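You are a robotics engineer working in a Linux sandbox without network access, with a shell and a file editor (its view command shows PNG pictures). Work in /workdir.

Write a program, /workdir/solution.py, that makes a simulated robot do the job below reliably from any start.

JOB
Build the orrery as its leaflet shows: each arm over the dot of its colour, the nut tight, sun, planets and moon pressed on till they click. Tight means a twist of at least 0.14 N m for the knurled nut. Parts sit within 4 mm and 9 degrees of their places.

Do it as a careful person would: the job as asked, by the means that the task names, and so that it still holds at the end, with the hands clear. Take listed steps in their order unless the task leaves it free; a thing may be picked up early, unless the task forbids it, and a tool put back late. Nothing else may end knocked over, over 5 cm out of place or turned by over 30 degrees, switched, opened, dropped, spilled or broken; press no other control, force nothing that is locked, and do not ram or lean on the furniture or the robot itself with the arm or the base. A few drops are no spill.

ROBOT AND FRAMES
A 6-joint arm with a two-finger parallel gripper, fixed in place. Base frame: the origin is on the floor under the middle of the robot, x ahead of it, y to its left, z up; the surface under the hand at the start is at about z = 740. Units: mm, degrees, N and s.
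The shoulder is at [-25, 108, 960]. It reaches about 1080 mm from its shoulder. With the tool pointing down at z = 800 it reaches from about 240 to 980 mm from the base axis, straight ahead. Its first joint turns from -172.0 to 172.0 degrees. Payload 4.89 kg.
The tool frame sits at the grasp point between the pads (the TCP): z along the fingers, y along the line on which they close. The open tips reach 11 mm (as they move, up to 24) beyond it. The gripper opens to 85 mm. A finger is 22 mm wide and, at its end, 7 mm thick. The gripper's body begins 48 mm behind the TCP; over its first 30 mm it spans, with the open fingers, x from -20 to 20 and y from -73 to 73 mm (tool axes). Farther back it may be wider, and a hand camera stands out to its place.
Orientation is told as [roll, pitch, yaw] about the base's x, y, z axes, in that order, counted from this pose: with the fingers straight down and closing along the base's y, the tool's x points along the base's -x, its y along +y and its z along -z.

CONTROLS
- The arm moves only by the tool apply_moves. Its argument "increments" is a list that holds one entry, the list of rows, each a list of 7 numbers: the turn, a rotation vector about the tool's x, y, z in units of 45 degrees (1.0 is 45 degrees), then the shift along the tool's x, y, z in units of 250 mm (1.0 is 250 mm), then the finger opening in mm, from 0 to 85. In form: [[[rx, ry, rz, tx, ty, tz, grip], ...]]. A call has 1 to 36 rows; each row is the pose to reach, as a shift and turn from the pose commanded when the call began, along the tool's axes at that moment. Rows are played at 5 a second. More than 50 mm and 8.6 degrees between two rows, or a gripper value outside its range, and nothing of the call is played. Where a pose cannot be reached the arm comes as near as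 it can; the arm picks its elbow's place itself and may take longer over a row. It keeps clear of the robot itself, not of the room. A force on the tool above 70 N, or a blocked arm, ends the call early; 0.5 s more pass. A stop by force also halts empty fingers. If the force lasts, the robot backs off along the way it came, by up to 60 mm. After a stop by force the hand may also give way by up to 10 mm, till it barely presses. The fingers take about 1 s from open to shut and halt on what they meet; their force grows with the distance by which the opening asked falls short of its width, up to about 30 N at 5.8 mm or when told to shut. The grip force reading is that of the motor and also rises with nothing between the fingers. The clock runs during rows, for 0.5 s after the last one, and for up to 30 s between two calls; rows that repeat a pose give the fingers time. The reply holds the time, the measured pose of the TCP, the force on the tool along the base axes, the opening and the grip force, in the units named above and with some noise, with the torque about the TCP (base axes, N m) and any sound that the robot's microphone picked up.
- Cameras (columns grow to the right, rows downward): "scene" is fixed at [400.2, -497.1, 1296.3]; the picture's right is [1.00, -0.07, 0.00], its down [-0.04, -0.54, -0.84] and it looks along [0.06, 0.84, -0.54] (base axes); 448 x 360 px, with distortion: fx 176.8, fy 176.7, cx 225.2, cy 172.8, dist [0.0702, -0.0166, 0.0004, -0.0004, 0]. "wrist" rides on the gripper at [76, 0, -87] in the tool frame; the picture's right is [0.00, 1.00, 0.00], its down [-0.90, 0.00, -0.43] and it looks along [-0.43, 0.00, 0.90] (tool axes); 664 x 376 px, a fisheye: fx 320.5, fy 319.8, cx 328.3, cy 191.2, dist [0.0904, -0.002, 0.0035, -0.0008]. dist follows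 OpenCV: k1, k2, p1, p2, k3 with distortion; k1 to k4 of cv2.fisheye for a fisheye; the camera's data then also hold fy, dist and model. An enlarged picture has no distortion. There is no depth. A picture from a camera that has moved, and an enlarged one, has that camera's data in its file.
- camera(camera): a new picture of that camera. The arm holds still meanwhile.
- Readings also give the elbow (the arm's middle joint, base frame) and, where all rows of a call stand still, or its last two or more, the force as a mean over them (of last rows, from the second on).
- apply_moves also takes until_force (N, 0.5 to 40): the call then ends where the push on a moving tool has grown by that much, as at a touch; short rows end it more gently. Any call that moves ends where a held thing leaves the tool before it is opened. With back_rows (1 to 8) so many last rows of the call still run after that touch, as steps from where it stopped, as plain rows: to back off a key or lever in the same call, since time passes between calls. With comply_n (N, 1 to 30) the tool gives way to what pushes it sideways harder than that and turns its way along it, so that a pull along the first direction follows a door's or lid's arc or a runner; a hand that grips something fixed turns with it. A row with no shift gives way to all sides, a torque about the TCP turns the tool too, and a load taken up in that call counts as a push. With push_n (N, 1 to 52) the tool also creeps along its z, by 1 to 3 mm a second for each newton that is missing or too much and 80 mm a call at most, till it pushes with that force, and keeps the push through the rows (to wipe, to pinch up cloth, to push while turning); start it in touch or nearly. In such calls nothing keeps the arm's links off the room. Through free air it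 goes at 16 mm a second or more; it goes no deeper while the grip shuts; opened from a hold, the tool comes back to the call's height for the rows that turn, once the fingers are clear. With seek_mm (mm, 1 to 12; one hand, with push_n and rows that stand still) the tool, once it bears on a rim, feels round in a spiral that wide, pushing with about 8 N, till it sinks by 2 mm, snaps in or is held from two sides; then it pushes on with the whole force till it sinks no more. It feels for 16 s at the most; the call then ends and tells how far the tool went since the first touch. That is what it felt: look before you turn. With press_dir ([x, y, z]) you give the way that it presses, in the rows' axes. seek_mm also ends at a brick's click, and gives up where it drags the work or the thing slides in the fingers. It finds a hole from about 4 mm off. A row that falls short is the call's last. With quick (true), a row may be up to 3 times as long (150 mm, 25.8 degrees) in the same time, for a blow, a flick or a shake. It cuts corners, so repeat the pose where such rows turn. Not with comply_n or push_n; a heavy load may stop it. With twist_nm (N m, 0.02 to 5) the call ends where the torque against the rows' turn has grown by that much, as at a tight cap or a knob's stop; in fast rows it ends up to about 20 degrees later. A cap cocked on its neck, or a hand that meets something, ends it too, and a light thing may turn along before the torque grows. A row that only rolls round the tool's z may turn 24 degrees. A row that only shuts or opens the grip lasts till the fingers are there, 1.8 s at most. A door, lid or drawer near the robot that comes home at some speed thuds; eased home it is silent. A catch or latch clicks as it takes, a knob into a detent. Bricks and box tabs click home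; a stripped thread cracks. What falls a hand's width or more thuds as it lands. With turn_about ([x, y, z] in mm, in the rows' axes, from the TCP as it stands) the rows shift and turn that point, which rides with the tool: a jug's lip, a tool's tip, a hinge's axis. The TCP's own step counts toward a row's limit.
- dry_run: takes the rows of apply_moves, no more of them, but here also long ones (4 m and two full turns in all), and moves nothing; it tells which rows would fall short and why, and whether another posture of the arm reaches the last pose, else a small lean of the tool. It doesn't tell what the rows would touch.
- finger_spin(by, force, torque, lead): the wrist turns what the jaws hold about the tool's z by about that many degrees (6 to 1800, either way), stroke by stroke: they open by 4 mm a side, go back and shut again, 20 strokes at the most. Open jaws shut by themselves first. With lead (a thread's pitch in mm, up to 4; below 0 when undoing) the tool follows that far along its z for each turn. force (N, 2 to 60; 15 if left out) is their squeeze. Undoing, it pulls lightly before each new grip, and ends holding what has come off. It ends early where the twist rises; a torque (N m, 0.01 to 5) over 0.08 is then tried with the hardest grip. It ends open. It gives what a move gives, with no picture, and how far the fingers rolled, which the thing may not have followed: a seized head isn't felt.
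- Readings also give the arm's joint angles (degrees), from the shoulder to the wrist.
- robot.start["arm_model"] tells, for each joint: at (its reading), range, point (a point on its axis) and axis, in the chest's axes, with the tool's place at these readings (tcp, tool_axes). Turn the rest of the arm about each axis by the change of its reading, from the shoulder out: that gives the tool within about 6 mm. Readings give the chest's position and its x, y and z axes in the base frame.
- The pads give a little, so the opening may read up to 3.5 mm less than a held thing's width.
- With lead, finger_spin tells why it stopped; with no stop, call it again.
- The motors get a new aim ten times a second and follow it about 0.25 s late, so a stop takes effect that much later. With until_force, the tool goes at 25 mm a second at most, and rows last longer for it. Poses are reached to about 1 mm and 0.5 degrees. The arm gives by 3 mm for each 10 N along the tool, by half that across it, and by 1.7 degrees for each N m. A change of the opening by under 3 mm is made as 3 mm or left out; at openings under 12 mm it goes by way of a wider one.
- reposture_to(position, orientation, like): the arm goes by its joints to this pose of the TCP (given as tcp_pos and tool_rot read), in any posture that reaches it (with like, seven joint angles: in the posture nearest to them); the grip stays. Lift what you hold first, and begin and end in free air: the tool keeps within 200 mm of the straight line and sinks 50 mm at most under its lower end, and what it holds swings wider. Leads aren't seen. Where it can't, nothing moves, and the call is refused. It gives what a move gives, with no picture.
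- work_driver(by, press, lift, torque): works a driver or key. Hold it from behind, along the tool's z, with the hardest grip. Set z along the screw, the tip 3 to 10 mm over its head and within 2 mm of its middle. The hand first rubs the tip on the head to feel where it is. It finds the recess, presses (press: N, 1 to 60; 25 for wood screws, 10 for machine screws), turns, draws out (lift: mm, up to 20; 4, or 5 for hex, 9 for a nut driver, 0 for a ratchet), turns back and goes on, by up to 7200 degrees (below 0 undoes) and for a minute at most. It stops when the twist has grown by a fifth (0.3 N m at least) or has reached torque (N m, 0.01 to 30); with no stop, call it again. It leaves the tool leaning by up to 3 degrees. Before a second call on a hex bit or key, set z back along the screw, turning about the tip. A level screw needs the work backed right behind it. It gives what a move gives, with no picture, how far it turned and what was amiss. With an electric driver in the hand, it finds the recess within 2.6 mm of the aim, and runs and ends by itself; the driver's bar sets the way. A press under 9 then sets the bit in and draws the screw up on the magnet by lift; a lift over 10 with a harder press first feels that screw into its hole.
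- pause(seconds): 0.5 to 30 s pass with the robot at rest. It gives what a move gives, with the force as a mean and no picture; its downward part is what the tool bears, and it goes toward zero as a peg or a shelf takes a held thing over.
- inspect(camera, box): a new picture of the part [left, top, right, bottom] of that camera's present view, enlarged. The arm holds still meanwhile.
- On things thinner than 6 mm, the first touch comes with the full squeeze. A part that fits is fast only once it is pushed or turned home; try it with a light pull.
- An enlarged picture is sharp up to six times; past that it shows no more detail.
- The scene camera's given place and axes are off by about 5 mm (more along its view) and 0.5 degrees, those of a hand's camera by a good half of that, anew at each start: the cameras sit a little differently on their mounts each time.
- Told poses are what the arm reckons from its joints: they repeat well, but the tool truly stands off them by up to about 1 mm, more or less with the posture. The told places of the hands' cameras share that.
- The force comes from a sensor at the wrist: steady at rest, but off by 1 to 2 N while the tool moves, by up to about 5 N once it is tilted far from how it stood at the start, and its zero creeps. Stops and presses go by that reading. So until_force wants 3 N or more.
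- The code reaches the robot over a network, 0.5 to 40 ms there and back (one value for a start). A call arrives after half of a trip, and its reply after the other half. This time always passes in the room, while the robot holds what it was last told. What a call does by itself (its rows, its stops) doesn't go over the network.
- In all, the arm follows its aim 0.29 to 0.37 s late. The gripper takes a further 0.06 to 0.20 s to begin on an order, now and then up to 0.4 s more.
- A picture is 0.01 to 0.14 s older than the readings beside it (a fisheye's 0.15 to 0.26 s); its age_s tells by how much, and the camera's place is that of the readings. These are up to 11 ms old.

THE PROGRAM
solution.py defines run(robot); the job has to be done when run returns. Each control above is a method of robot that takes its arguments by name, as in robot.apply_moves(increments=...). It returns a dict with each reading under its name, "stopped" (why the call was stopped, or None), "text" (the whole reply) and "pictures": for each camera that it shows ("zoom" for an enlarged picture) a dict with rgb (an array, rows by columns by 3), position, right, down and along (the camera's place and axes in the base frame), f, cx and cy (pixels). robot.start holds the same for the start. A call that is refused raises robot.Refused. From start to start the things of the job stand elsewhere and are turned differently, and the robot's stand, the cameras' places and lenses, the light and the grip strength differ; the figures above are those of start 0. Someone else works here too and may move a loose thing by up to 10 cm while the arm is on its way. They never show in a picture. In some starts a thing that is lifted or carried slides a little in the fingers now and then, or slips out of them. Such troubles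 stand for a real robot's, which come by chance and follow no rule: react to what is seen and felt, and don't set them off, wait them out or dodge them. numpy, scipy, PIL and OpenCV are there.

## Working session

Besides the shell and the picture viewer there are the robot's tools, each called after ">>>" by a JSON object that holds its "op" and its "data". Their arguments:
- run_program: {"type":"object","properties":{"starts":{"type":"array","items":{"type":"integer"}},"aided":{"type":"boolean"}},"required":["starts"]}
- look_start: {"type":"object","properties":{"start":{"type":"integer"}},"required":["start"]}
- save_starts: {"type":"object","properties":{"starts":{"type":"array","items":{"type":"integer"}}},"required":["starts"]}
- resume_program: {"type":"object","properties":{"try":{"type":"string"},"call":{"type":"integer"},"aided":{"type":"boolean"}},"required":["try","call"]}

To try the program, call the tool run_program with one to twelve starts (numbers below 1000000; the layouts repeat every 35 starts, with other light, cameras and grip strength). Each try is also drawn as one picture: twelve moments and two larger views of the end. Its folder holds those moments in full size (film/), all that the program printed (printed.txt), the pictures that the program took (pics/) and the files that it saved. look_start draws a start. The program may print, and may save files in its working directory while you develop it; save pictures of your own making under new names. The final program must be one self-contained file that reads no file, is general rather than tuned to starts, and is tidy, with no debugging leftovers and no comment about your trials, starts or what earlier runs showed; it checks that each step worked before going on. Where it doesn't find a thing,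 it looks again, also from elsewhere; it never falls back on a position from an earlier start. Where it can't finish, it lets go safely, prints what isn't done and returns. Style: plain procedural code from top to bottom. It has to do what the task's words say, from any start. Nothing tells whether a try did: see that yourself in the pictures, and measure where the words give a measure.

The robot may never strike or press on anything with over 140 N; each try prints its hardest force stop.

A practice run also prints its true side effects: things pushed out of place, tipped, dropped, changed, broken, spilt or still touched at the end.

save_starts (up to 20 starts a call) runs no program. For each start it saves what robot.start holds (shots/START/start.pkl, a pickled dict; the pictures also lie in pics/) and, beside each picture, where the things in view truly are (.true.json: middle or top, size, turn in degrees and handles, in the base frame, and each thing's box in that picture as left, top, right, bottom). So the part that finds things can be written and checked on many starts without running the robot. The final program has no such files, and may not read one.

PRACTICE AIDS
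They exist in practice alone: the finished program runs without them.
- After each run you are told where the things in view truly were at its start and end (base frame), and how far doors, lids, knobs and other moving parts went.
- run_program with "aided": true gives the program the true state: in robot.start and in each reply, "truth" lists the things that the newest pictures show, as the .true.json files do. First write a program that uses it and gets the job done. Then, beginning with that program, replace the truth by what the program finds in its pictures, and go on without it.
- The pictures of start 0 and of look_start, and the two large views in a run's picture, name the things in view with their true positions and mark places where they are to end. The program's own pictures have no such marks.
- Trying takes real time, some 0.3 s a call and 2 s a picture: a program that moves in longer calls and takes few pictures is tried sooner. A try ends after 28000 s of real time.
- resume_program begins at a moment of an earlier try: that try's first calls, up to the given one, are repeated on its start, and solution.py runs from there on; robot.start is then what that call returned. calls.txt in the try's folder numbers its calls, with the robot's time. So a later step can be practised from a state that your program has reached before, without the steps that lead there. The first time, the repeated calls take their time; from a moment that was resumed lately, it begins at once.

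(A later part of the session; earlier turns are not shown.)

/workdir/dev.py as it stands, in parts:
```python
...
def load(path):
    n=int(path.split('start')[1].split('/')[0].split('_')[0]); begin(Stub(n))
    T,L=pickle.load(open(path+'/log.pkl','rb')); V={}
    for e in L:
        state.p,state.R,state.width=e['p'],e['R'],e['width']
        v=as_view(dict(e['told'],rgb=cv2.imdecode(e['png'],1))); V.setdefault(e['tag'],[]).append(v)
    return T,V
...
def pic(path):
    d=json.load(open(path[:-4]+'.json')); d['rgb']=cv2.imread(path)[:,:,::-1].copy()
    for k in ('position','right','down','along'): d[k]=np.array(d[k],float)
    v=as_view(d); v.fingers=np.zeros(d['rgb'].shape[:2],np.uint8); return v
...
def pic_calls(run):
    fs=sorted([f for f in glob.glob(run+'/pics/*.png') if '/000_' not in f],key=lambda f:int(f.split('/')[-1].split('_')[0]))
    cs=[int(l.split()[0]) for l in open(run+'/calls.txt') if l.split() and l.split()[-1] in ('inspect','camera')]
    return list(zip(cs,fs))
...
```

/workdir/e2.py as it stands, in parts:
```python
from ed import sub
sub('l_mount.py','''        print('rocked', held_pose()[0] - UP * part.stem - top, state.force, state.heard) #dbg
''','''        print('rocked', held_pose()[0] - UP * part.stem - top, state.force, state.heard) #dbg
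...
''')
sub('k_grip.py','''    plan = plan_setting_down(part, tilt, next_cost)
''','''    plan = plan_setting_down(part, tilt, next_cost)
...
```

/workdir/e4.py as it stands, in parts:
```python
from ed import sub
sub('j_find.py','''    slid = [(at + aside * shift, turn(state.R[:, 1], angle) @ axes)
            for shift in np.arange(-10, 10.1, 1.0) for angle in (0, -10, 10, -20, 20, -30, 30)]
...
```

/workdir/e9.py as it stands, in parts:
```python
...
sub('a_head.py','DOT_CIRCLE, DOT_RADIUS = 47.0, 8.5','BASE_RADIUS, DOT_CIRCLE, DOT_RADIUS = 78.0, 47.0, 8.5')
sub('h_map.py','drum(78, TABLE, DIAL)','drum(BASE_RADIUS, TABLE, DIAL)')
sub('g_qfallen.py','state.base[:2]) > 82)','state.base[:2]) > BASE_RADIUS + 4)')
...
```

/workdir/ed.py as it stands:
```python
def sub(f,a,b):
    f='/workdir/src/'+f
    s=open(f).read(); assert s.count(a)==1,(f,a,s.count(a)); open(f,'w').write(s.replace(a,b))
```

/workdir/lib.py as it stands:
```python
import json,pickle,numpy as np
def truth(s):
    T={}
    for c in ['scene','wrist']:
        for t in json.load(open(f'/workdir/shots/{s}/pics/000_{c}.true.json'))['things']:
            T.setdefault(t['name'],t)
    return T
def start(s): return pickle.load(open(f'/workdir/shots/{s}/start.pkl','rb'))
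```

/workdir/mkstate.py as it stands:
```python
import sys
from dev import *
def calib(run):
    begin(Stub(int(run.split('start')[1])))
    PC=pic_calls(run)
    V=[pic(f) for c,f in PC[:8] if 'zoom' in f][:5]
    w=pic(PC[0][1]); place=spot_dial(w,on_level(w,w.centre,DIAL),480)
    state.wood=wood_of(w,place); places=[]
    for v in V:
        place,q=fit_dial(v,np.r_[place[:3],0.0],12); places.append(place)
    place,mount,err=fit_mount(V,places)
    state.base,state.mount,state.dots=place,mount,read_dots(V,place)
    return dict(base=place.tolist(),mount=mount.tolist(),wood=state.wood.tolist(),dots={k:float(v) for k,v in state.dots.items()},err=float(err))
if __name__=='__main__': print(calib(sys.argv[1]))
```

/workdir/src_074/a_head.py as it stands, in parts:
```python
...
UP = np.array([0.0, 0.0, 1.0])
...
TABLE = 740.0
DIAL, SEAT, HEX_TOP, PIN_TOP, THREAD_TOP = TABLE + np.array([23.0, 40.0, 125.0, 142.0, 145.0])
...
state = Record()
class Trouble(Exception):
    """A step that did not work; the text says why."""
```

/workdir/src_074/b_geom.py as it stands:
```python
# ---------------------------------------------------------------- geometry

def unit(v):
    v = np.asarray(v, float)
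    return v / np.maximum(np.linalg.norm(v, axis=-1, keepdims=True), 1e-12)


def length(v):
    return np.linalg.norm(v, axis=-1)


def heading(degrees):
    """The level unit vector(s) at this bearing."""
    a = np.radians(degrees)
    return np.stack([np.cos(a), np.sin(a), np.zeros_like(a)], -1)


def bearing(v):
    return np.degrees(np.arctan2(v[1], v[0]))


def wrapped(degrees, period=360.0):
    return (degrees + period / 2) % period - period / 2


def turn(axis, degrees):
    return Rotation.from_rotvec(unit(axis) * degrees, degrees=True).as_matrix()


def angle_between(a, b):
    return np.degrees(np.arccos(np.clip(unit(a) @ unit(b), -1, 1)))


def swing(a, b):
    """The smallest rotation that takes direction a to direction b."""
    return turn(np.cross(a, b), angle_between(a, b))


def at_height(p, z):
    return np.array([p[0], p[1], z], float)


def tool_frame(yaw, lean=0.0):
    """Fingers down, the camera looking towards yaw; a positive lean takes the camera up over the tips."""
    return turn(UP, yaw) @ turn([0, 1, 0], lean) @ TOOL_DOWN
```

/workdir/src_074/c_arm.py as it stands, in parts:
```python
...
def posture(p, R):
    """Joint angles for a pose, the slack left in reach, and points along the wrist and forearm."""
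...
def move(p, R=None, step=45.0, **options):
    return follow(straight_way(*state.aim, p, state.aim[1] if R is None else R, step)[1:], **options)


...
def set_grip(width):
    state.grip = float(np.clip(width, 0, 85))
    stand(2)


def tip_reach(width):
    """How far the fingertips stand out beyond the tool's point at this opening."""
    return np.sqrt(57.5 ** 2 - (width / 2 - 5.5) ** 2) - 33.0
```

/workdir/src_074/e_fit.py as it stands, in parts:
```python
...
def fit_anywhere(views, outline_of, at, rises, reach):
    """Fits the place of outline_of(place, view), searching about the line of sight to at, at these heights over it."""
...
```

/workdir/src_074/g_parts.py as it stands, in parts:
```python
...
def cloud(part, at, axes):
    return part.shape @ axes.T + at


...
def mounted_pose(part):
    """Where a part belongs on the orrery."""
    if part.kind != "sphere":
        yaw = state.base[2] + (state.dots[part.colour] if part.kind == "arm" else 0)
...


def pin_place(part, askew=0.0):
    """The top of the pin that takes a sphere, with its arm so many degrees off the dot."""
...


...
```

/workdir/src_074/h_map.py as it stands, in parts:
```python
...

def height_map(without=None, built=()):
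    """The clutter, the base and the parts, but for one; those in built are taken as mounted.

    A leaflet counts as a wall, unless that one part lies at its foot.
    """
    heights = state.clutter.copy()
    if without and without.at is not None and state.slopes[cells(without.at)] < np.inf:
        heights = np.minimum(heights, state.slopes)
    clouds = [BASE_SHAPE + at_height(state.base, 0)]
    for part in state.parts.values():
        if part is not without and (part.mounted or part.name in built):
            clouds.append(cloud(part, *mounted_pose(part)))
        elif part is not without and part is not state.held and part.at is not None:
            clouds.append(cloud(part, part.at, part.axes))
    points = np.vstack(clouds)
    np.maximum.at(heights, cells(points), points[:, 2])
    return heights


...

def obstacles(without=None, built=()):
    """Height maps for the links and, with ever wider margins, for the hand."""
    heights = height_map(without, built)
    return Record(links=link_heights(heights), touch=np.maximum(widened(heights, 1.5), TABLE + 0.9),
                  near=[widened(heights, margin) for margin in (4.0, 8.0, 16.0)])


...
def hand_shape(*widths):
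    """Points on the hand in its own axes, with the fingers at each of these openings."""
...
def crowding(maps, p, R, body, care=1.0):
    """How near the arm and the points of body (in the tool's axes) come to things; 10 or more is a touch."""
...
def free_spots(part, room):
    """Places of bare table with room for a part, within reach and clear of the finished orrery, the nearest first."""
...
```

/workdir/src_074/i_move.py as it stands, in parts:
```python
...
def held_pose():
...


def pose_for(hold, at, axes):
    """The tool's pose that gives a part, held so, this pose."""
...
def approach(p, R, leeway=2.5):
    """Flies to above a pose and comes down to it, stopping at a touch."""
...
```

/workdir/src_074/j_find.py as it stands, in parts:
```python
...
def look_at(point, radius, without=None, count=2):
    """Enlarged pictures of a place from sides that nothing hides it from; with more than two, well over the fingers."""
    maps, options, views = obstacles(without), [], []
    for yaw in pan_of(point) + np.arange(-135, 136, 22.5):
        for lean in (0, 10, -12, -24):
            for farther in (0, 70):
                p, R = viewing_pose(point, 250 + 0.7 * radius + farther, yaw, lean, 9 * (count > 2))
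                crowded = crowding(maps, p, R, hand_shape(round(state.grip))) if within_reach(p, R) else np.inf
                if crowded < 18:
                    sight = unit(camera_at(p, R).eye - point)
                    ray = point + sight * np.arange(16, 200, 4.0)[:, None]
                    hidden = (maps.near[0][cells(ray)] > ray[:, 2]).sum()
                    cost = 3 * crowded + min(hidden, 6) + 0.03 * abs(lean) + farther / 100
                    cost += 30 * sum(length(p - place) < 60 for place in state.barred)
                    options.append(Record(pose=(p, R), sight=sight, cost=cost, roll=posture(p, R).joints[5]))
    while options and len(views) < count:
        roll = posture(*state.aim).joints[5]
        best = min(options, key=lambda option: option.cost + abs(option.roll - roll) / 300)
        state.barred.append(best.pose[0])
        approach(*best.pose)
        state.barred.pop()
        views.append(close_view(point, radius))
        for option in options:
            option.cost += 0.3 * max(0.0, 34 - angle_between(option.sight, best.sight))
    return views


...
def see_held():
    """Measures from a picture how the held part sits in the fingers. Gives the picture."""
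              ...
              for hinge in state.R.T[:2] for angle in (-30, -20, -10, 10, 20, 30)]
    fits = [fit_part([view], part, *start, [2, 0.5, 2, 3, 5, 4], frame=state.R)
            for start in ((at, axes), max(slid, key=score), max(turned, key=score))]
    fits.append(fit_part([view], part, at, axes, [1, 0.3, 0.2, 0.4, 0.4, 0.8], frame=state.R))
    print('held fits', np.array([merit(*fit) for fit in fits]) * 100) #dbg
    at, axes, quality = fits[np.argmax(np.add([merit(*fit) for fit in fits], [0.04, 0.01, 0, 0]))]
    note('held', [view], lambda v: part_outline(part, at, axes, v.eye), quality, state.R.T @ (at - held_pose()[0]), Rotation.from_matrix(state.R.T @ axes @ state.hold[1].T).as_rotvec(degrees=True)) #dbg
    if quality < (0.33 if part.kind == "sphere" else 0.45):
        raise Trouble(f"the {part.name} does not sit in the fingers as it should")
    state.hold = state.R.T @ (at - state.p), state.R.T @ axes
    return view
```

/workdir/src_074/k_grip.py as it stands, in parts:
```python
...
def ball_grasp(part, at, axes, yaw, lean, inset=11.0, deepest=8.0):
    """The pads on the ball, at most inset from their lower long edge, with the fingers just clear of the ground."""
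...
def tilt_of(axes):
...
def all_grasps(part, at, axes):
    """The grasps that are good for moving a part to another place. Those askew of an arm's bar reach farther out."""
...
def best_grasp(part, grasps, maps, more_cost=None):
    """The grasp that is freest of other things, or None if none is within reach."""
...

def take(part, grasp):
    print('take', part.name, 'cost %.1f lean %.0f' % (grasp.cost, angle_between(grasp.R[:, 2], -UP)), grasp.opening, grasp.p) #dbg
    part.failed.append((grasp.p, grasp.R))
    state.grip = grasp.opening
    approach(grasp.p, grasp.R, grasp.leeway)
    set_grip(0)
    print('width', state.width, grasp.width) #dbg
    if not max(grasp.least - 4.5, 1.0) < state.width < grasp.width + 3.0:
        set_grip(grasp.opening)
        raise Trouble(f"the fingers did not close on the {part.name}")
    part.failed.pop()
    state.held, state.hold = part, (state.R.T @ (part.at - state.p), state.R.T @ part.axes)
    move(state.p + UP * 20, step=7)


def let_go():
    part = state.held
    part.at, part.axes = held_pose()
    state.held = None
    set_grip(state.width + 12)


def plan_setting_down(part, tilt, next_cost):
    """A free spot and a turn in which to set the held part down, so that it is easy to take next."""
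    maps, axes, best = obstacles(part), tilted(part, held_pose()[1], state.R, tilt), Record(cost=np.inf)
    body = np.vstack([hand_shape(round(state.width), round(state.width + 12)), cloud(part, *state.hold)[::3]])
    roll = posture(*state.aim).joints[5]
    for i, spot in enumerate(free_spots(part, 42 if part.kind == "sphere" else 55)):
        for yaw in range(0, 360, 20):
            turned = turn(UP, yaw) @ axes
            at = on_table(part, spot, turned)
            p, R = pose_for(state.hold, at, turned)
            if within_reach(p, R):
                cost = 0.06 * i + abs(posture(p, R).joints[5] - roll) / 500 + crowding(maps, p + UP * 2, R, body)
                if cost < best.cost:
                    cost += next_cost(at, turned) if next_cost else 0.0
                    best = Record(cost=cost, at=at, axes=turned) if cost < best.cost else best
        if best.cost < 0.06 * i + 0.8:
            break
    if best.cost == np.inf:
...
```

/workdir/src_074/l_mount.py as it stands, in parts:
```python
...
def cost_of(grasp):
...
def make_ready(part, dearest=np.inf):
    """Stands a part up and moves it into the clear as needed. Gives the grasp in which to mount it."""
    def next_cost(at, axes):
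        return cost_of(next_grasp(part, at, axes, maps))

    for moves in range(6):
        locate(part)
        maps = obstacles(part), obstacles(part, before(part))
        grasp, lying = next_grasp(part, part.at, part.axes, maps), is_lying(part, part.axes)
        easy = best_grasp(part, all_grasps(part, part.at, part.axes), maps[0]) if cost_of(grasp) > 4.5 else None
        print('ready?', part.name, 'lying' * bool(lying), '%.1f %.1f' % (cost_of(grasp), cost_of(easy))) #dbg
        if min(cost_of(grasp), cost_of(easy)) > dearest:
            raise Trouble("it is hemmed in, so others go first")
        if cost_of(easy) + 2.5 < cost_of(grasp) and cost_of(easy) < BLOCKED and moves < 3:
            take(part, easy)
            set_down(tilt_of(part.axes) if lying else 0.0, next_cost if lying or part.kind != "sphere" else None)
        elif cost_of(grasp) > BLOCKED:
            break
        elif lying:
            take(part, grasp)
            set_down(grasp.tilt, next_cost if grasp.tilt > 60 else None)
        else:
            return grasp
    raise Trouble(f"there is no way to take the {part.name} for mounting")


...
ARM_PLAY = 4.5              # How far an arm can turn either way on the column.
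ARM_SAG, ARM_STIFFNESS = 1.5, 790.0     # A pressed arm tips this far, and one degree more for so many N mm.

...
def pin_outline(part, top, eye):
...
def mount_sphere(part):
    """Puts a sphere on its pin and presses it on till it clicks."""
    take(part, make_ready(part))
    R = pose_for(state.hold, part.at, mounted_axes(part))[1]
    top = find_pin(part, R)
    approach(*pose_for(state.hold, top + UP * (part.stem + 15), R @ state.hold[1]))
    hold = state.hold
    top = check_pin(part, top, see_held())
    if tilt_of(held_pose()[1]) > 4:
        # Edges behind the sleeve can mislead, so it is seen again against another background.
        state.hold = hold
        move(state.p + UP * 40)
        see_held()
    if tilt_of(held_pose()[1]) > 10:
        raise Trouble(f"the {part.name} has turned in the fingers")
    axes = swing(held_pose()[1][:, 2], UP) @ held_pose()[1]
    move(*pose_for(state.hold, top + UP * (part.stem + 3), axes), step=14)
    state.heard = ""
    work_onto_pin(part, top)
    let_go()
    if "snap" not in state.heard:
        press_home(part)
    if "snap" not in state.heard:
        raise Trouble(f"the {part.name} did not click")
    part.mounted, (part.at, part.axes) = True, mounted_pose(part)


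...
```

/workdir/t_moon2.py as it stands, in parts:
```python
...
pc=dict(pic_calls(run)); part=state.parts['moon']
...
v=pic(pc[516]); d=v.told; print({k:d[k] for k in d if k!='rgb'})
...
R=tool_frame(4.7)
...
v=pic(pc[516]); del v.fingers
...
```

View /tmp/m.png

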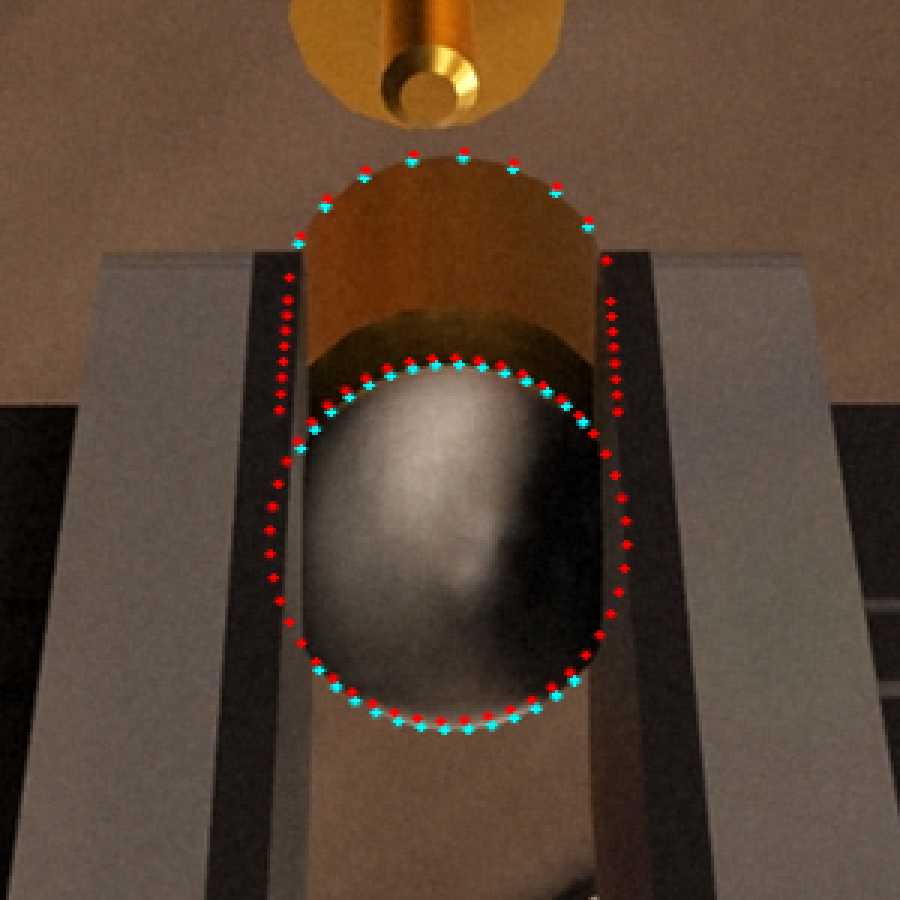

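```bash
cd /workdir && cat >> t_moon2.py <<'E'
fit_part=_fp; rng=np.random.default_rng(0); _print=print
def note(tag,views,outline,*a): pass
def print(*a): pass
h0=np.array([0,0,tip_reach(12)-4.8])
for i in range(30):
    state.width=11.9+rng.normal()*0.3; v=pic(pc[516]); del v.fingers
    d=rng.normal(size=3)*[0.5,0.5,0.5]+[0,-0.6,0]
    state.hold=(h0+d,R.T@turn(rng.normal(size=3),0.2)); see_held()
    _print('%.1f'%state.width,d,'->',state.hold[0]-h0,Rotation.from_matrix(held_pose()[1]).as_rotvec(degrees=True))
E
python3 t_moon2.py | tail -30
```

```text
11.9 [-0.07 -0.28  0.05] -> [-0.29  0.07 -0.01] [-0.23  0.03  0.18]
12.2 [-0.35 -1.23 -0.31] -> [-0.89  0.06  1.02] [-0.46  0.12 -0.02]
11.5 [-0.37 -0.87 -0.16] -> [-0.99  0.02  1.18] [-0.19  0.18 -0.02]
12.3 [-0.33 -0.42  0.45] -> [ 0.07  0.12 -0.53] [-0.7  -0.29 -0.16]
11.8 [ 0.11 -1.1  -0.1 ] -> [-0.94  0.06  1.1 ] [-0.36  0.11  0.07]
12.0 [-0.33 -0.66  0.39] -> [-1.03  0.09  1.25] [-0.47  0.19  0.12]
12.3 [ 0.39 -0.47 -0.16] -> [-0.89  0.08  1.02] [-0.52  0.07  0.12]
12.3 [ 0.18 -1.2  -0.  ] -> [-0.89  0.07  1.02] [-0.47  0.13  0.05]
12.0 [ 0.35 -1.19 -0.33] -> [-0.9  -0.01  1.04] [0.06 0.12 0.16]
11.8 [ 0.16 -0.73  0.79] -> [-0.98  0.06  1.17] [-0.35  0.14 -0.17]
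11.9 [ 0.34 -0.1  -0.31] -> [ 0.2   0.12 -0.72] [-0.62 -0.41 -0.06]
12.2 [0.02 0.4  0.09] -> [ 0.08  0.14 -0.54] [ 1.84 -0.41 -0.15]
11.5 [ 0.32 -0.31  0.65] -> [-0.99  0.06  1.18] [-0.34  0.15 -0.03]
12.4 [-0.22 -0.97  0.12] -> [-0.95  0.09  1.11] [-0.49  0.18 -0.1 ]
11.5 [-0.7  -0.35  0.49] -> [ 0.15  0.11 -0.65] [-0.62 -0.36  0.12]
11.5 [-0.36 -0.29 -1.13] -> [ 0.27  0.12 -0.82] [-0.63 -0.46  0.03]
11.9 [ 0.1  -0.25 -0.38] -> [ 0.15  0.11 -0.64] [-0.58 -0.39  0.09]
12.2 [ 0.39 -0.18  0.04] -> [-0.94  0.11  1.09] [-0.71  0.13 -0.09]
11.5 [ 0.13 -0.88 -0.51] -> [ 0.17  0.09 -0.67] [-0.5  -0.39  0.06]
12.3 [-0.01 -0.08  0.7 ] -> [-0.97  0.1   1.13] [-0.65  0.13  0.08]
12.0 [ 0.21 -0.41  0.19] -> [-1.01  0.1   1.21] [-0.53  0.14 -0.19]
11.9 [-0.4  -0.06 -0.14] -> [ 0.15  0.12 -0.65] [-0.62 -0.37 -0.11]
11.9 [-0.74 -0.45 -0.05] -> [ 0.12  0.11 -0.61] [-0.58 -0.34  0.04]
11.8 [-0.27 -0.72  0.91] -> [-1.08  0.09  1.31] [-0.5   0.22 -0.2 ]
12.4 [ 0.46 -0.07  0.02] -> [-0.87  0.11  1.  ] [-0.62  0.07  0.11]
11.9 [-0.74 -0.09 -0.97] -> [ 0.19  0.12 -0.71] [-0.64 -0.4  -0.19]
12.1 [-0.1  -0.82  0.26] -> [-1.08  0.09  1.32] [-0.56  0.23  0.05]
11.8 [-0.97 -1.25  0.54] -> [-1.02  0.03  1.22] [-0.25  0.2   0.2 ]
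11.5 [-0.29 -0.84  0.29] -> [-1.04  0.02  1.24] [-0.2   0.24 -0.17]
12.1 [ 0.4  -0.84  0.08] -> [-0.92  0.09  1.05] [-0.56  0.14  0.14]
```

```bash
cd /workdir && nproc && cat > t_held5.py <<'E'
exec(open("dev.py").read())
exec(open('mkstate.py').read().split('from dev import *')[1].split("if __name__")[0])
from multiprocessing import Pool
_print=print
def print(*a): pass
_fp=fit_part
def one(run):
    global close_view,fit_part
    out=[]
    try: calib(run)
    except Exception as e: return out
    w=json.load(open(run+'/pics/000_wrist.json')); A0=np.array([w['right'],w['down'],w['along']]).T
    R0=tool_frame(0); LA=state.lens.axes; 
    C=[l.split() for l in open(run+'/calls.txt') if l.split() and l.split()[0].isdigit()]; T={int(c[0]):(float(c[1]),c[-1]) for c in C}
    last=max([k for k in T if T[k][1]=='finger_spin'],default=1e9)
    for c,f in pic_calls(run):
        if c>last and c+4 in T and all(T[c+i][1]=='apply_moves' for i in (1,2,3,4)) and T[c-2][1]=='inspect' and T[c-4][1]=='inspect' and T[c+1][0]-T[c][0]<3 and 'zoom' in f:
            v=pic(f); d=v.told; R=np.array([d['right'],d['down'],d['along']]).T@LA.T; U,_,Vt=np.linalg.svd(R); R=U@Vt
            p=d['position']-R@state.lens.eye; ball=p+R[:,2]*15
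            part=min((q for q in state.parts.values() if q.kind=='sphere'),key=lambda q:length((pin_place(q)-ball)[:2]))
            if length((pin_place(part)-ball)[:2])>14 or R[2,2]>-0.995: continue
            g=ball_grasp(part,UP*(TABLE+part.stem),np.eye(3),0,0); h0=g.R.T@(UP*(TABLE+part.stem)-g.p)
            V=[pic(dict(pic_calls(run))[k]) for k in (c-4,c-2)]
            top,q=fit_anywhere(V,lambda x,view: pin_outline(part,x,view.eye),at_height(ball,PIN_TOP),np.arange(-6,7.0),6)
            R=swing(R[:,2],-UP)@R
            state.R,state.p,state.width=R,top+UP*(part.stem+15)-R@h0,part.width-0.1
            v=pic(f); del v.fingers; close_view=lambda *a: v
            state.held,state.hold=part,(h0,R.T); F=[]
            def fit_part(*a,**k):
                r=_fp(*a,**k); F.append(np.r_[R.T@(r[0]-held_pose()[0]),tilt_of(r[1]),r[2]]); return r
            try: see_held()
            except Trouble: pass
            out.append((run,c,part.name,F[0],F[3],state.hold[0]-h0))
    return out
if __name__=='__main__':
    runs=sorted(glob.glob('runs/06[45]_*')+glob.glob('runs/070_*')+glob.glob('runs/074_*'))
    with Pool(8) as P: O=sum(P.map(one,runs,1),[])
    pickle.dump(O,open('/tmp/held5.pkl','wb'))
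E
OMP_NUM_THREADS=1 OPENBLAS_NUM_THREADS=1 timeout 550 python3 t_held5.py; python3 - <<'E'
import pickle,numpy as np
np.set_printoptions(precision=2,suppress=True,linewidth=200)
O=pickle.load(open('/tmp/held5.pkl','rb'))
for n in sorted({o[2] for o in O}):
    A=np.array([np.r_[o[3],o[4]] for o in O if o[2]==n]); print(n,len(A))
    print('  free med',np.median(A[:,:5],0),'sd',A[:,:5].std(0),'| tight med',np.median(A[:,5:],0),'sd',A[:,5:].std(0))
    print('  dx free-tight',np.sort(A[:,0]-A[:,5]).round(1)); print('  dq',np.sort(A[:,4]-A[:,9])); print('  tight x',np.sort(A[:,5]).round(1))
E
```

```text
2
black planet 22
  free med [ 0.26  0.29 -0.49  2.22  0.77] sd [1.72 0.6  2.59 2.02 0.14] | tight med [-0.46  0.2   0.03  0.25  0.84] sd [0.5  0.57 0.07 0.16 0.16]
  dx free-tight [-0.9 -0.8 -0.8 -0.7 -0.6 -0.4 -0.1 -0.  -0.   0.   0.3  0.3  0.7  0.7  1.5  1.9  2.5  3.2  3.7  4.2  4.7  5.5]
  dq [-0.23 -0.22 -0.22 -0.18 -0.17 -0.13 -0.1  -0.03 -0.01 -0.01  0.    0.    0.01  0.01  0.05  0.05  0.05  0.07  0.11  0.16  0.21  0.22]
  tight x [-1.1 -0.9 -0.8 -0.8 -0.8 -0.7 -0.6 -0.6 -0.6 -0.5 -0.5 -0.4 -0.4 -0.3 -0.3 -0.2  0.2  0.3  0.4  0.5  0.5  0.7]
blue planet 1
  free med [-2.02  0.78  0.22  1.39  0.64] sd [0. 0. 0. 0. 0.] | tight med [-1.61  0.46  0.02  0.06  0.43] sd [0. 0. 0. 0. 0.]
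  dx free-tight [-0.4]
  dq [0.21]
  tight x [-1.6]
green planet 24
  free med [-1.34  0.16  1.07  0.51  0.98] sd [0.77 0.55 0.79 1.63 0.15] | tight med [-0.52  0.14  0.11  0.26  0.96] sd [0.57 0.51 0.09 0.2  0.18]
  dx free-tight [-1.2 -1.1 -1.1 -1.  -1.  -1.  -0.9 -0.8 -0.8 -0.7 -0.6 -0.6 -0.6 -0.6 -0.6 -0.5 -0.4 -0.4 -0.3 -0.3  0.   0.1  0.1  0.7]
  dq [-0.04 -0.02 -0.02 -0.02  0.    0.    0.    0.    0.    0.    0.02  0.02  0.02  0.04  0.04  0.04  0.06  0.07  0.08  0.08  0.13  0.13  0.17  0.21]
  tight x [-1.8 -1.3 -1.2 -1.2 -1.2 -1.  -1.  -0.8 -0.8 -0.8 -0.6 -0.6 -0.5 -0.5 -0.4 -0.4 -0.4 -0.3 -0.3 -0.3 -0.1 -0.   0.   1.2]
moon 20
  free med [-0.76  0.16 -0.1   1.02  0.89] sd [0.82 0.68 0.97 2.43 0.14] | tight med [-0.45  0.19 -0.01  0.21  0.86] sd [0.53 0.57 0.06 0.12 0.2 ]
  dx free-tight [-1.6 -1.  -0.9 -0.7 -0.7 -0.4 -0.3 -0.3 -0.   0.   0.1  0.2  0.3  0.3  0.4  0.4  0.5  0.6  0.9  2.6]
  dq [-0.15 -0.03 -0.02 -0.02 -0.    0.    0.    0.    0.    0.02  0.03  0.03  0.06  0.09  0.09  0.16  0.18  0.24  0.28  0.48]
  tight x [-1.6 -1.4 -1.3 -1.2 -1.1 -1.  -1.  -0.8 -0.6 -0.5 -0.4 -0.4 -0.3 -0.3 -0.2 -0.1 -0.1  0.   0.1  0.2]
orange planet 27
  free med [-0.78  0.03  0.15  0.55  0.98] sd [0.63 0.54 0.51 1.01 0.13] | tight med [-0.87  0.06  0.05  0.25  0.98] sd [0.59 0.52 0.19 0.11 0.13]
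  dx free-tight [-0.4 -0.4 -0.4 -0.3 -0.3 -0.3 -0.2 -0.2 -0.2 -0.2 -0.2 -0.1 -0.1 -0.1 -0.1 -0.  -0.  -0.   0.   0.1  0.1  0.1  0.2  0.3  0.3  0.5  0.9]
  dq [-0.36 -0.03 -0.02  0.    0.    0.    0.    0.    0.    0.    0.    0.    0.    0.    0.    0.    0.    0.    0.    0.    0.02  0.02  0.03  0.11  0.12  0.15  0.15]
  tight x [-1.8 -1.6 -1.6 -1.5 -1.2 -1.2 -1.1 -1.1 -1.  -0.9 -0.9 -0.9 -0.9 -0.9 -0.7 -0.6 -0.6 -0.6 -0.5 -0.3 -0.1 -0.1 -0.1  0.   0.1  0.1  0.5]
purple planet 22
  free med [ 0.24  0.32 -0.7   1.61  0.9 ] sd [0.64 0.7  1.   0.47 0.05] | tight med [-0.18  0.23 -0.13  0.73  0.81] sd [0.74 0.65 0.13 0.21 0.11]
  dx free-tight [-2.4 -1.8 -0.2 -0.1 -0.   0.1  0.3  0.4  0.5  0.5  0.5  0.5  0.5  0.8  0.8  1.   1.1  1.2  1.5  1.6  1.6  1.7]
  dq [-0.08 -0.04 -0.04  0.    0.02  0.02  0.03  0.03  0.05  0.07  0.07  0.07  0.08  0.1   0.1   0.11  0.13  0.14  0.17  0.17  0.2   0.45]
  tight x [-1.6 -1.5 -1.2 -1.1 -0.9 -0.9 -0.8 -0.3 -0.3 -0.2 -0.2 -0.2 -0.1 -0.1 -0.1  0.1  0.1  0.3  0.3  0.6  1.1  1.2]
red planet 26
  free med [ 0.31 -0.19 -0.59  1.09  0.95] sd [1.04 0.54 1.68 1.79 0.1 ] | tight med [-0.46 -0.29 -0.01  0.27  0.98] sd [0.6  0.5  0.1  0.21 0.09]
  dx free-tight [-0.5 -0.5 -0.4 -0.3 -0.2 -0.2 -0.1  0.   0.1  0.1  0.1  0.2  0.3  0.5  0.6  0.9  1.5  2.3  2.3  2.3  2.5  2.7  2.9  3.1  3.4  3.5]
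  dq [-0.3  -0.24 -0.21 -0.19 -0.17 -0.17 -0.14 -0.13 -0.06 -0.05 -0.03 -0.02 -0.02 -0.02 -0.02  0.    0.    0.    0.    0.    0.    0.02  0.04  0.06  0.1   0.25]
  tight x [-1.8 -1.6 -1.3 -1.2 -1.1 -0.9 -0.9 -0.8 -0.7 -0.7 -0.6 -0.6 -0.5 -0.4 -0.3 -0.3 -0.3 -0.3 -0.2 -0.1 -0.1  0.2  0.2  0.4  0.4  0.6]
sun 27
  free med [-0.51  0.1   0.19  0.44  0.95] sd [0.68 0.68 0.53 0.9  0.12] | tight med [-0.54  0.1   0.07  0.18  0.95] sd [0.6  0.65 0.23 0.09 0.13]
  dx free-tight [-0.6 -0.4 -0.4 -0.3 -0.3 -0.3 -0.3 -0.2 -0.2 -0.2 -0.1 -0.1 -0.1 -0.1 -0.1 -0.  -0.   0.   0.   0.1  0.1  0.1  0.1  0.1  0.2  0.2  0.4]
  dq [-0.03 -0.03 -0.03 -0.02 -0.02 -0.02 -0.02  0.    0.    0.    0.    0.02  0.02  0.02  0.03  0.03  0.03  0.03  0.05  0.05  0.05  0.05  0.07  0.07  0.1   0.1   0.12]
  tight x [-1.6 -1.5 -1.3 -1.2 -1.2 -1.1 -1.1 -1.1 -0.9 -0.8 -0.7 -0.6 -0.5 -0.5 -0.5 -0.4 -0.3 -0.2 -0.2 -0.1 -0.1  0.1  0.1  0.1  0.2  0.5  0.7]
```

View /workdir/runs/074_start293/film.png

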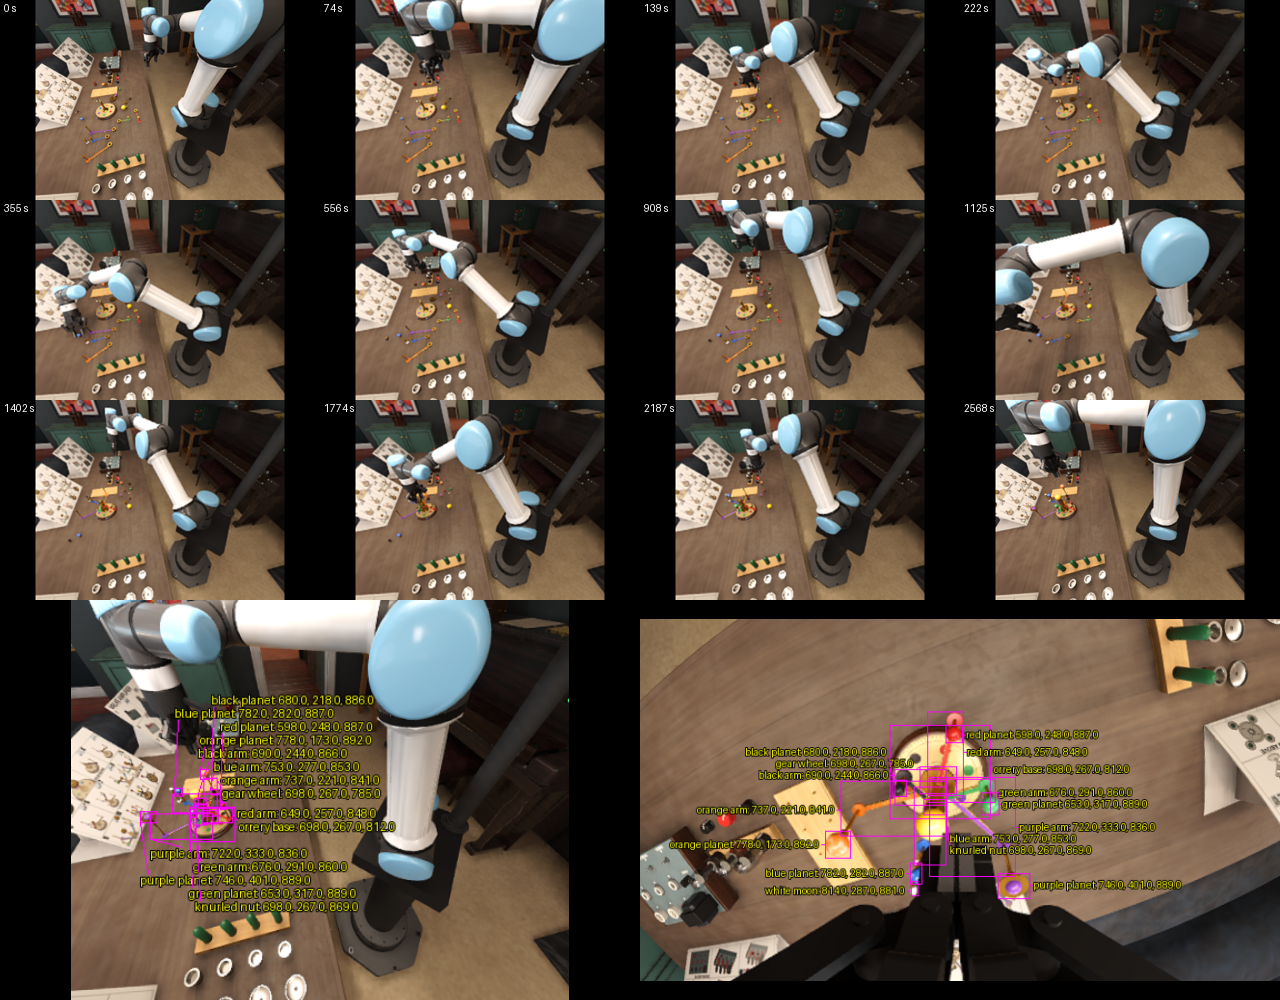

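```bash
cd /workdir && sed -n 1,60p src/a_head.py && PYTHONPATH=. python3 - <<'E'
from ed import sub
# 1 see_held
sub('j_find.py', """        raise Trouble(f"the {part.name} does not sit in the fingers as it should")
    state.hold =""", """        raise Trouble(f"the {part.name} does not sit in the fingers as it should")
    shift, sight = at - held_pose()[0], unit(at - view.eye)
    if part.kind == "sphere" and abs(shift @ aside) < 0.8:
        # It has not slid, so the grasp tells its distance from the camera better than its size in the picture does.
        at = at - sight * (shift @ sight)
    print('slid', shift @ aside, shift @ sight) #dbg
    state.hold =""")
sub('l_mount.py', """    move(*pose_for(state.hold, top + UP * (part.stem + 3), axes), step=14)
""", """    outwards = unit(at_height(pin_place(part), 0) - at_height(state.base, 0))
    move(*pose_for(state.hold, top + outwards * PIN_GIVE + UP * (part.stem + 3), axes), step=14)
""")
sub('l_mount.py', """ARM_SAG, ARM_STIFFNESS =""", """PIN_GIVE = 0.3              # How far a pin on an arm leans out at the first touch.
ARM_SAG, ARM_STIFFNESS =""")
# 2 side grasp
sub('h_map.py', '''def height_map(without=None, built=()):
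    """The clutter, the base and the parts, but for one; those in built are taken as mounted.

    A leaflet counts as a wall, unless that one part lies at its foot.
    """''', '''def height_map(without=None, built=(), overhang=True):
    """The clutter, the base and the parts, but for one; those in built are taken as mounted.

    A leaflet counts as a wall, unless that one part lies at its foot. Without overhang, mounted parts are left out.
    """''')
sub('h_map.py', """            clouds.append(cloud(part, *mounted_pose(part)))
""", """            clouds += [cloud(part, *mounted_pose(part))] if overhang else []
""")
sub('h_map.py', """def obstacles(without=None, built=()):""", """def obstacles(without=None, built=(), overhang=True):""")
sub('h_map.py', """    heights = height_map(without, built)
    return Record(links""", """    heights = height_map(without, built, overhang)
    return Record(links""")
sub('k_grip.py', '''def take(part, grasp):
    print('take', part.name, 'cost %.1f lean %.0f' % (grasp.cost, angle_between(grasp.R[:, 2], -UP)), grasp.opening, grasp.p) #dbg
    part.failed.append((grasp.p, grasp.R))
    state.grip = grasp.opening
    approach(grasp.p, grasp.R, grasp.leeway)
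    set_grip(0)
''', '''def side_grasp(part):
    """A grasp of a part under the orrery's arms, with the entry beside them from which the leaning hand slides in."""
    whole, below = obstacles(part), obstacles(part, overhang=False)
    mounted = [cloud(other, *mounted_pose(other)) for other in state.parts.values() if other.mounted]
    overhang, below.links = KDTree(np.vstack([np.empty((0, 3))] + mounted)), whole.links

    def way_cost(grasp):
        held = (cloud(part, part.at, part.axes)[::3] - grasp.p) @ grasp.R
        hand, back = hand_shape(round(grasp.width), round(grasp.opening)), unit(at_height(-grasp.R[:, 2], 0)) + UP / 4
        least, worst = np.inf, 0.0
        for p in grasp.p + np.outer(np.arange(0, 81, 8), back):
            gap = min(overhang.query(p + hand @ grasp.R.T, distance_upper_bound=18)[0].min(), 18)
            worst = max(worst, crowding(below, p, grasp.R, hand, 0.0) + (18 - gap) / 3)
            if gap < 7 or worst > least:
                break
            cost = worst + crowding(whole, p, grasp.R, np.vstack([hand, held]))
            if cost < least:
                least, grasp.entry = cost, p
        return least

    leaning = [grasp for grasp in all_grasps(part, part.at, part.axes) if grasp.R[2, 2] > -0.9]
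    return best_grasp(part, leaning, below, way_cost) if mounted else None


def close_on(part, grasp):
    set_grip(0)
''')
sub('k_grip.py', '''state.R.T @ part.axes)
    move(state.p + UP * 20, step=7)
''', '''state.R.T @ part.axes)


def draw_out(part, grasp):
    """Takes a part in a side grasp. Whatever happens, the hand comes back out the way it went in."""
    approach(grasp.entry, grasp.R)
    try:
        move(grasp.p, step=4, until_force=4)
        if length(state.p - grasp.p) > grasp.leeway:
            raise Trouble("the hand met something on its way in")
        close_on(part, grasp)
        move(grasp.entry, step=4)
    except Trouble:
        move(grasp.entry, step=4)
        raise


def take(part, grasp):
    print('take', part.name, 'cost %.1f lean %.0f' % (grasp.cost, angle_between(grasp.R[:, 2], -UP)), grasp.opening, grasp.p, getattr(grasp, 'entry', '')) #dbg
    part.failed.append((grasp.p, grasp.R))
    state.grip = grasp.opening
    if hasattr(grasp, "entry"):
        draw_out(part, grasp)
    else:
        approach(grasp.p, grasp.R, grasp.leeway)
        close_on(part, grasp)
    move(state.p + UP * 20, step=7)
''')
sub('l_mount.py', """        print('ready?',""", """        if min(cost_of(grasp), cost_of(easy)) > 10:
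            easy = min(easy, side_grasp(part), key=cost_of)
        print('ready?',""")
# 3 room
sub('k_grip.py', """    roll = posture(*state.aim).joints[5]
    for i, spot in enumerate(free_spots(part, 42 if part.kind == "sphere" else 55)):""", """    roll, room = posture(*state.aim).joints[5], 42 if part.kind == "sphere" else 55
    for i, spot in enumerate(free_spots(part, room) or free_spots(part, room - 10) or free_spots(part, room - 18)):""")
E
grep -n "def unit" -A4 src/b_geom.py; grep -n "KDTree" src/*.py
```

```text
"""Builds the orrery: gear, six arms, nut, then sun, planets and moon.

Lengths are in mm and angles in degrees, in the robot's base frame. A pose of the tool is a
position p and a matrix R whose columns are the tool's axes.
"""
from copy import copy
from functools import lru_cache
from types import SimpleNamespace as Record

import cv2
import numpy as np
from scipy.optimize import least_squares, linear_sum_assignment
from scipy.spatial import ConvexHull, KDTree
from scipy.spatial.transform import Rotation

UP = np.array([0.0, 0.0, 1.0])
TOOL_DOWN = np.diag([-1.0, 1.0, -1.0])

TABLE = 740.0
DIAL, SEAT, HEX_TOP, PIN_TOP, THREAD_TOP = TABLE + np.array([23.0, 40.0, 125.0, 142.0, 145.0])
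BASE_RADIUS, DOT_CIRCLE, DOT_RADIUS = 78.0, 47.0, 8.5
HUB_RADIUS, HOLE_FLATS, BAR_HEIGHT, FOOT_RADIUS = 13.0, 12.4, 4.0, 10.5
POST_RADIUS, COLLAR_RADIUS, SLEEVE, PIN_LENGTH = 2.5, 6.0, 9.6, 8.5

# The arms in the leaflet's order: how far out their posts stand, and how high they are.
ARMS = {"purple": (142.0, 92.0), "orange": (122.0, 80.0), "red": (102.0, 68.0),
        "blue": (84.5, 56.0), "green": (68.0, 43.0), "black": (52.0, 31.0)}
MOON_POST = 116.0
# The spheres: colour and radius of the ball.
SPHERES = {"black planet": ("black", 7.0), "green planet": ("green", 10.0), "moon": ("white", 6.0),
           "blue planet": ("blue", 10.5), "red planet": ("red", 8.0), "orange planet": ("orange", 15.0),
           "purple planet": ("purple", 11.0), "sun": ("yellow", 18.0)}

state = Record()


class Trouble(Exception):
    """A step that did not work; the text says why."""


3:def unit(v):
4-    v = np.asarray(v, float)
5-    return v / np.maximum(np.linalg.norm(v, axis=-1, keepdims=True), 1e-12)
6-
7-
src/a_head.py:13:from scipy.spatial import ConvexHull, KDTree
src/g_qfallen.py:154:    places = places[KDTree(look_alikes(part)).query(places[:, :2])[0] > 11]
src/k_grip.py:194:    overhang, below.links = KDTree(np.vstack([np.empty((0, 3))] + mounted)), whole.links
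```

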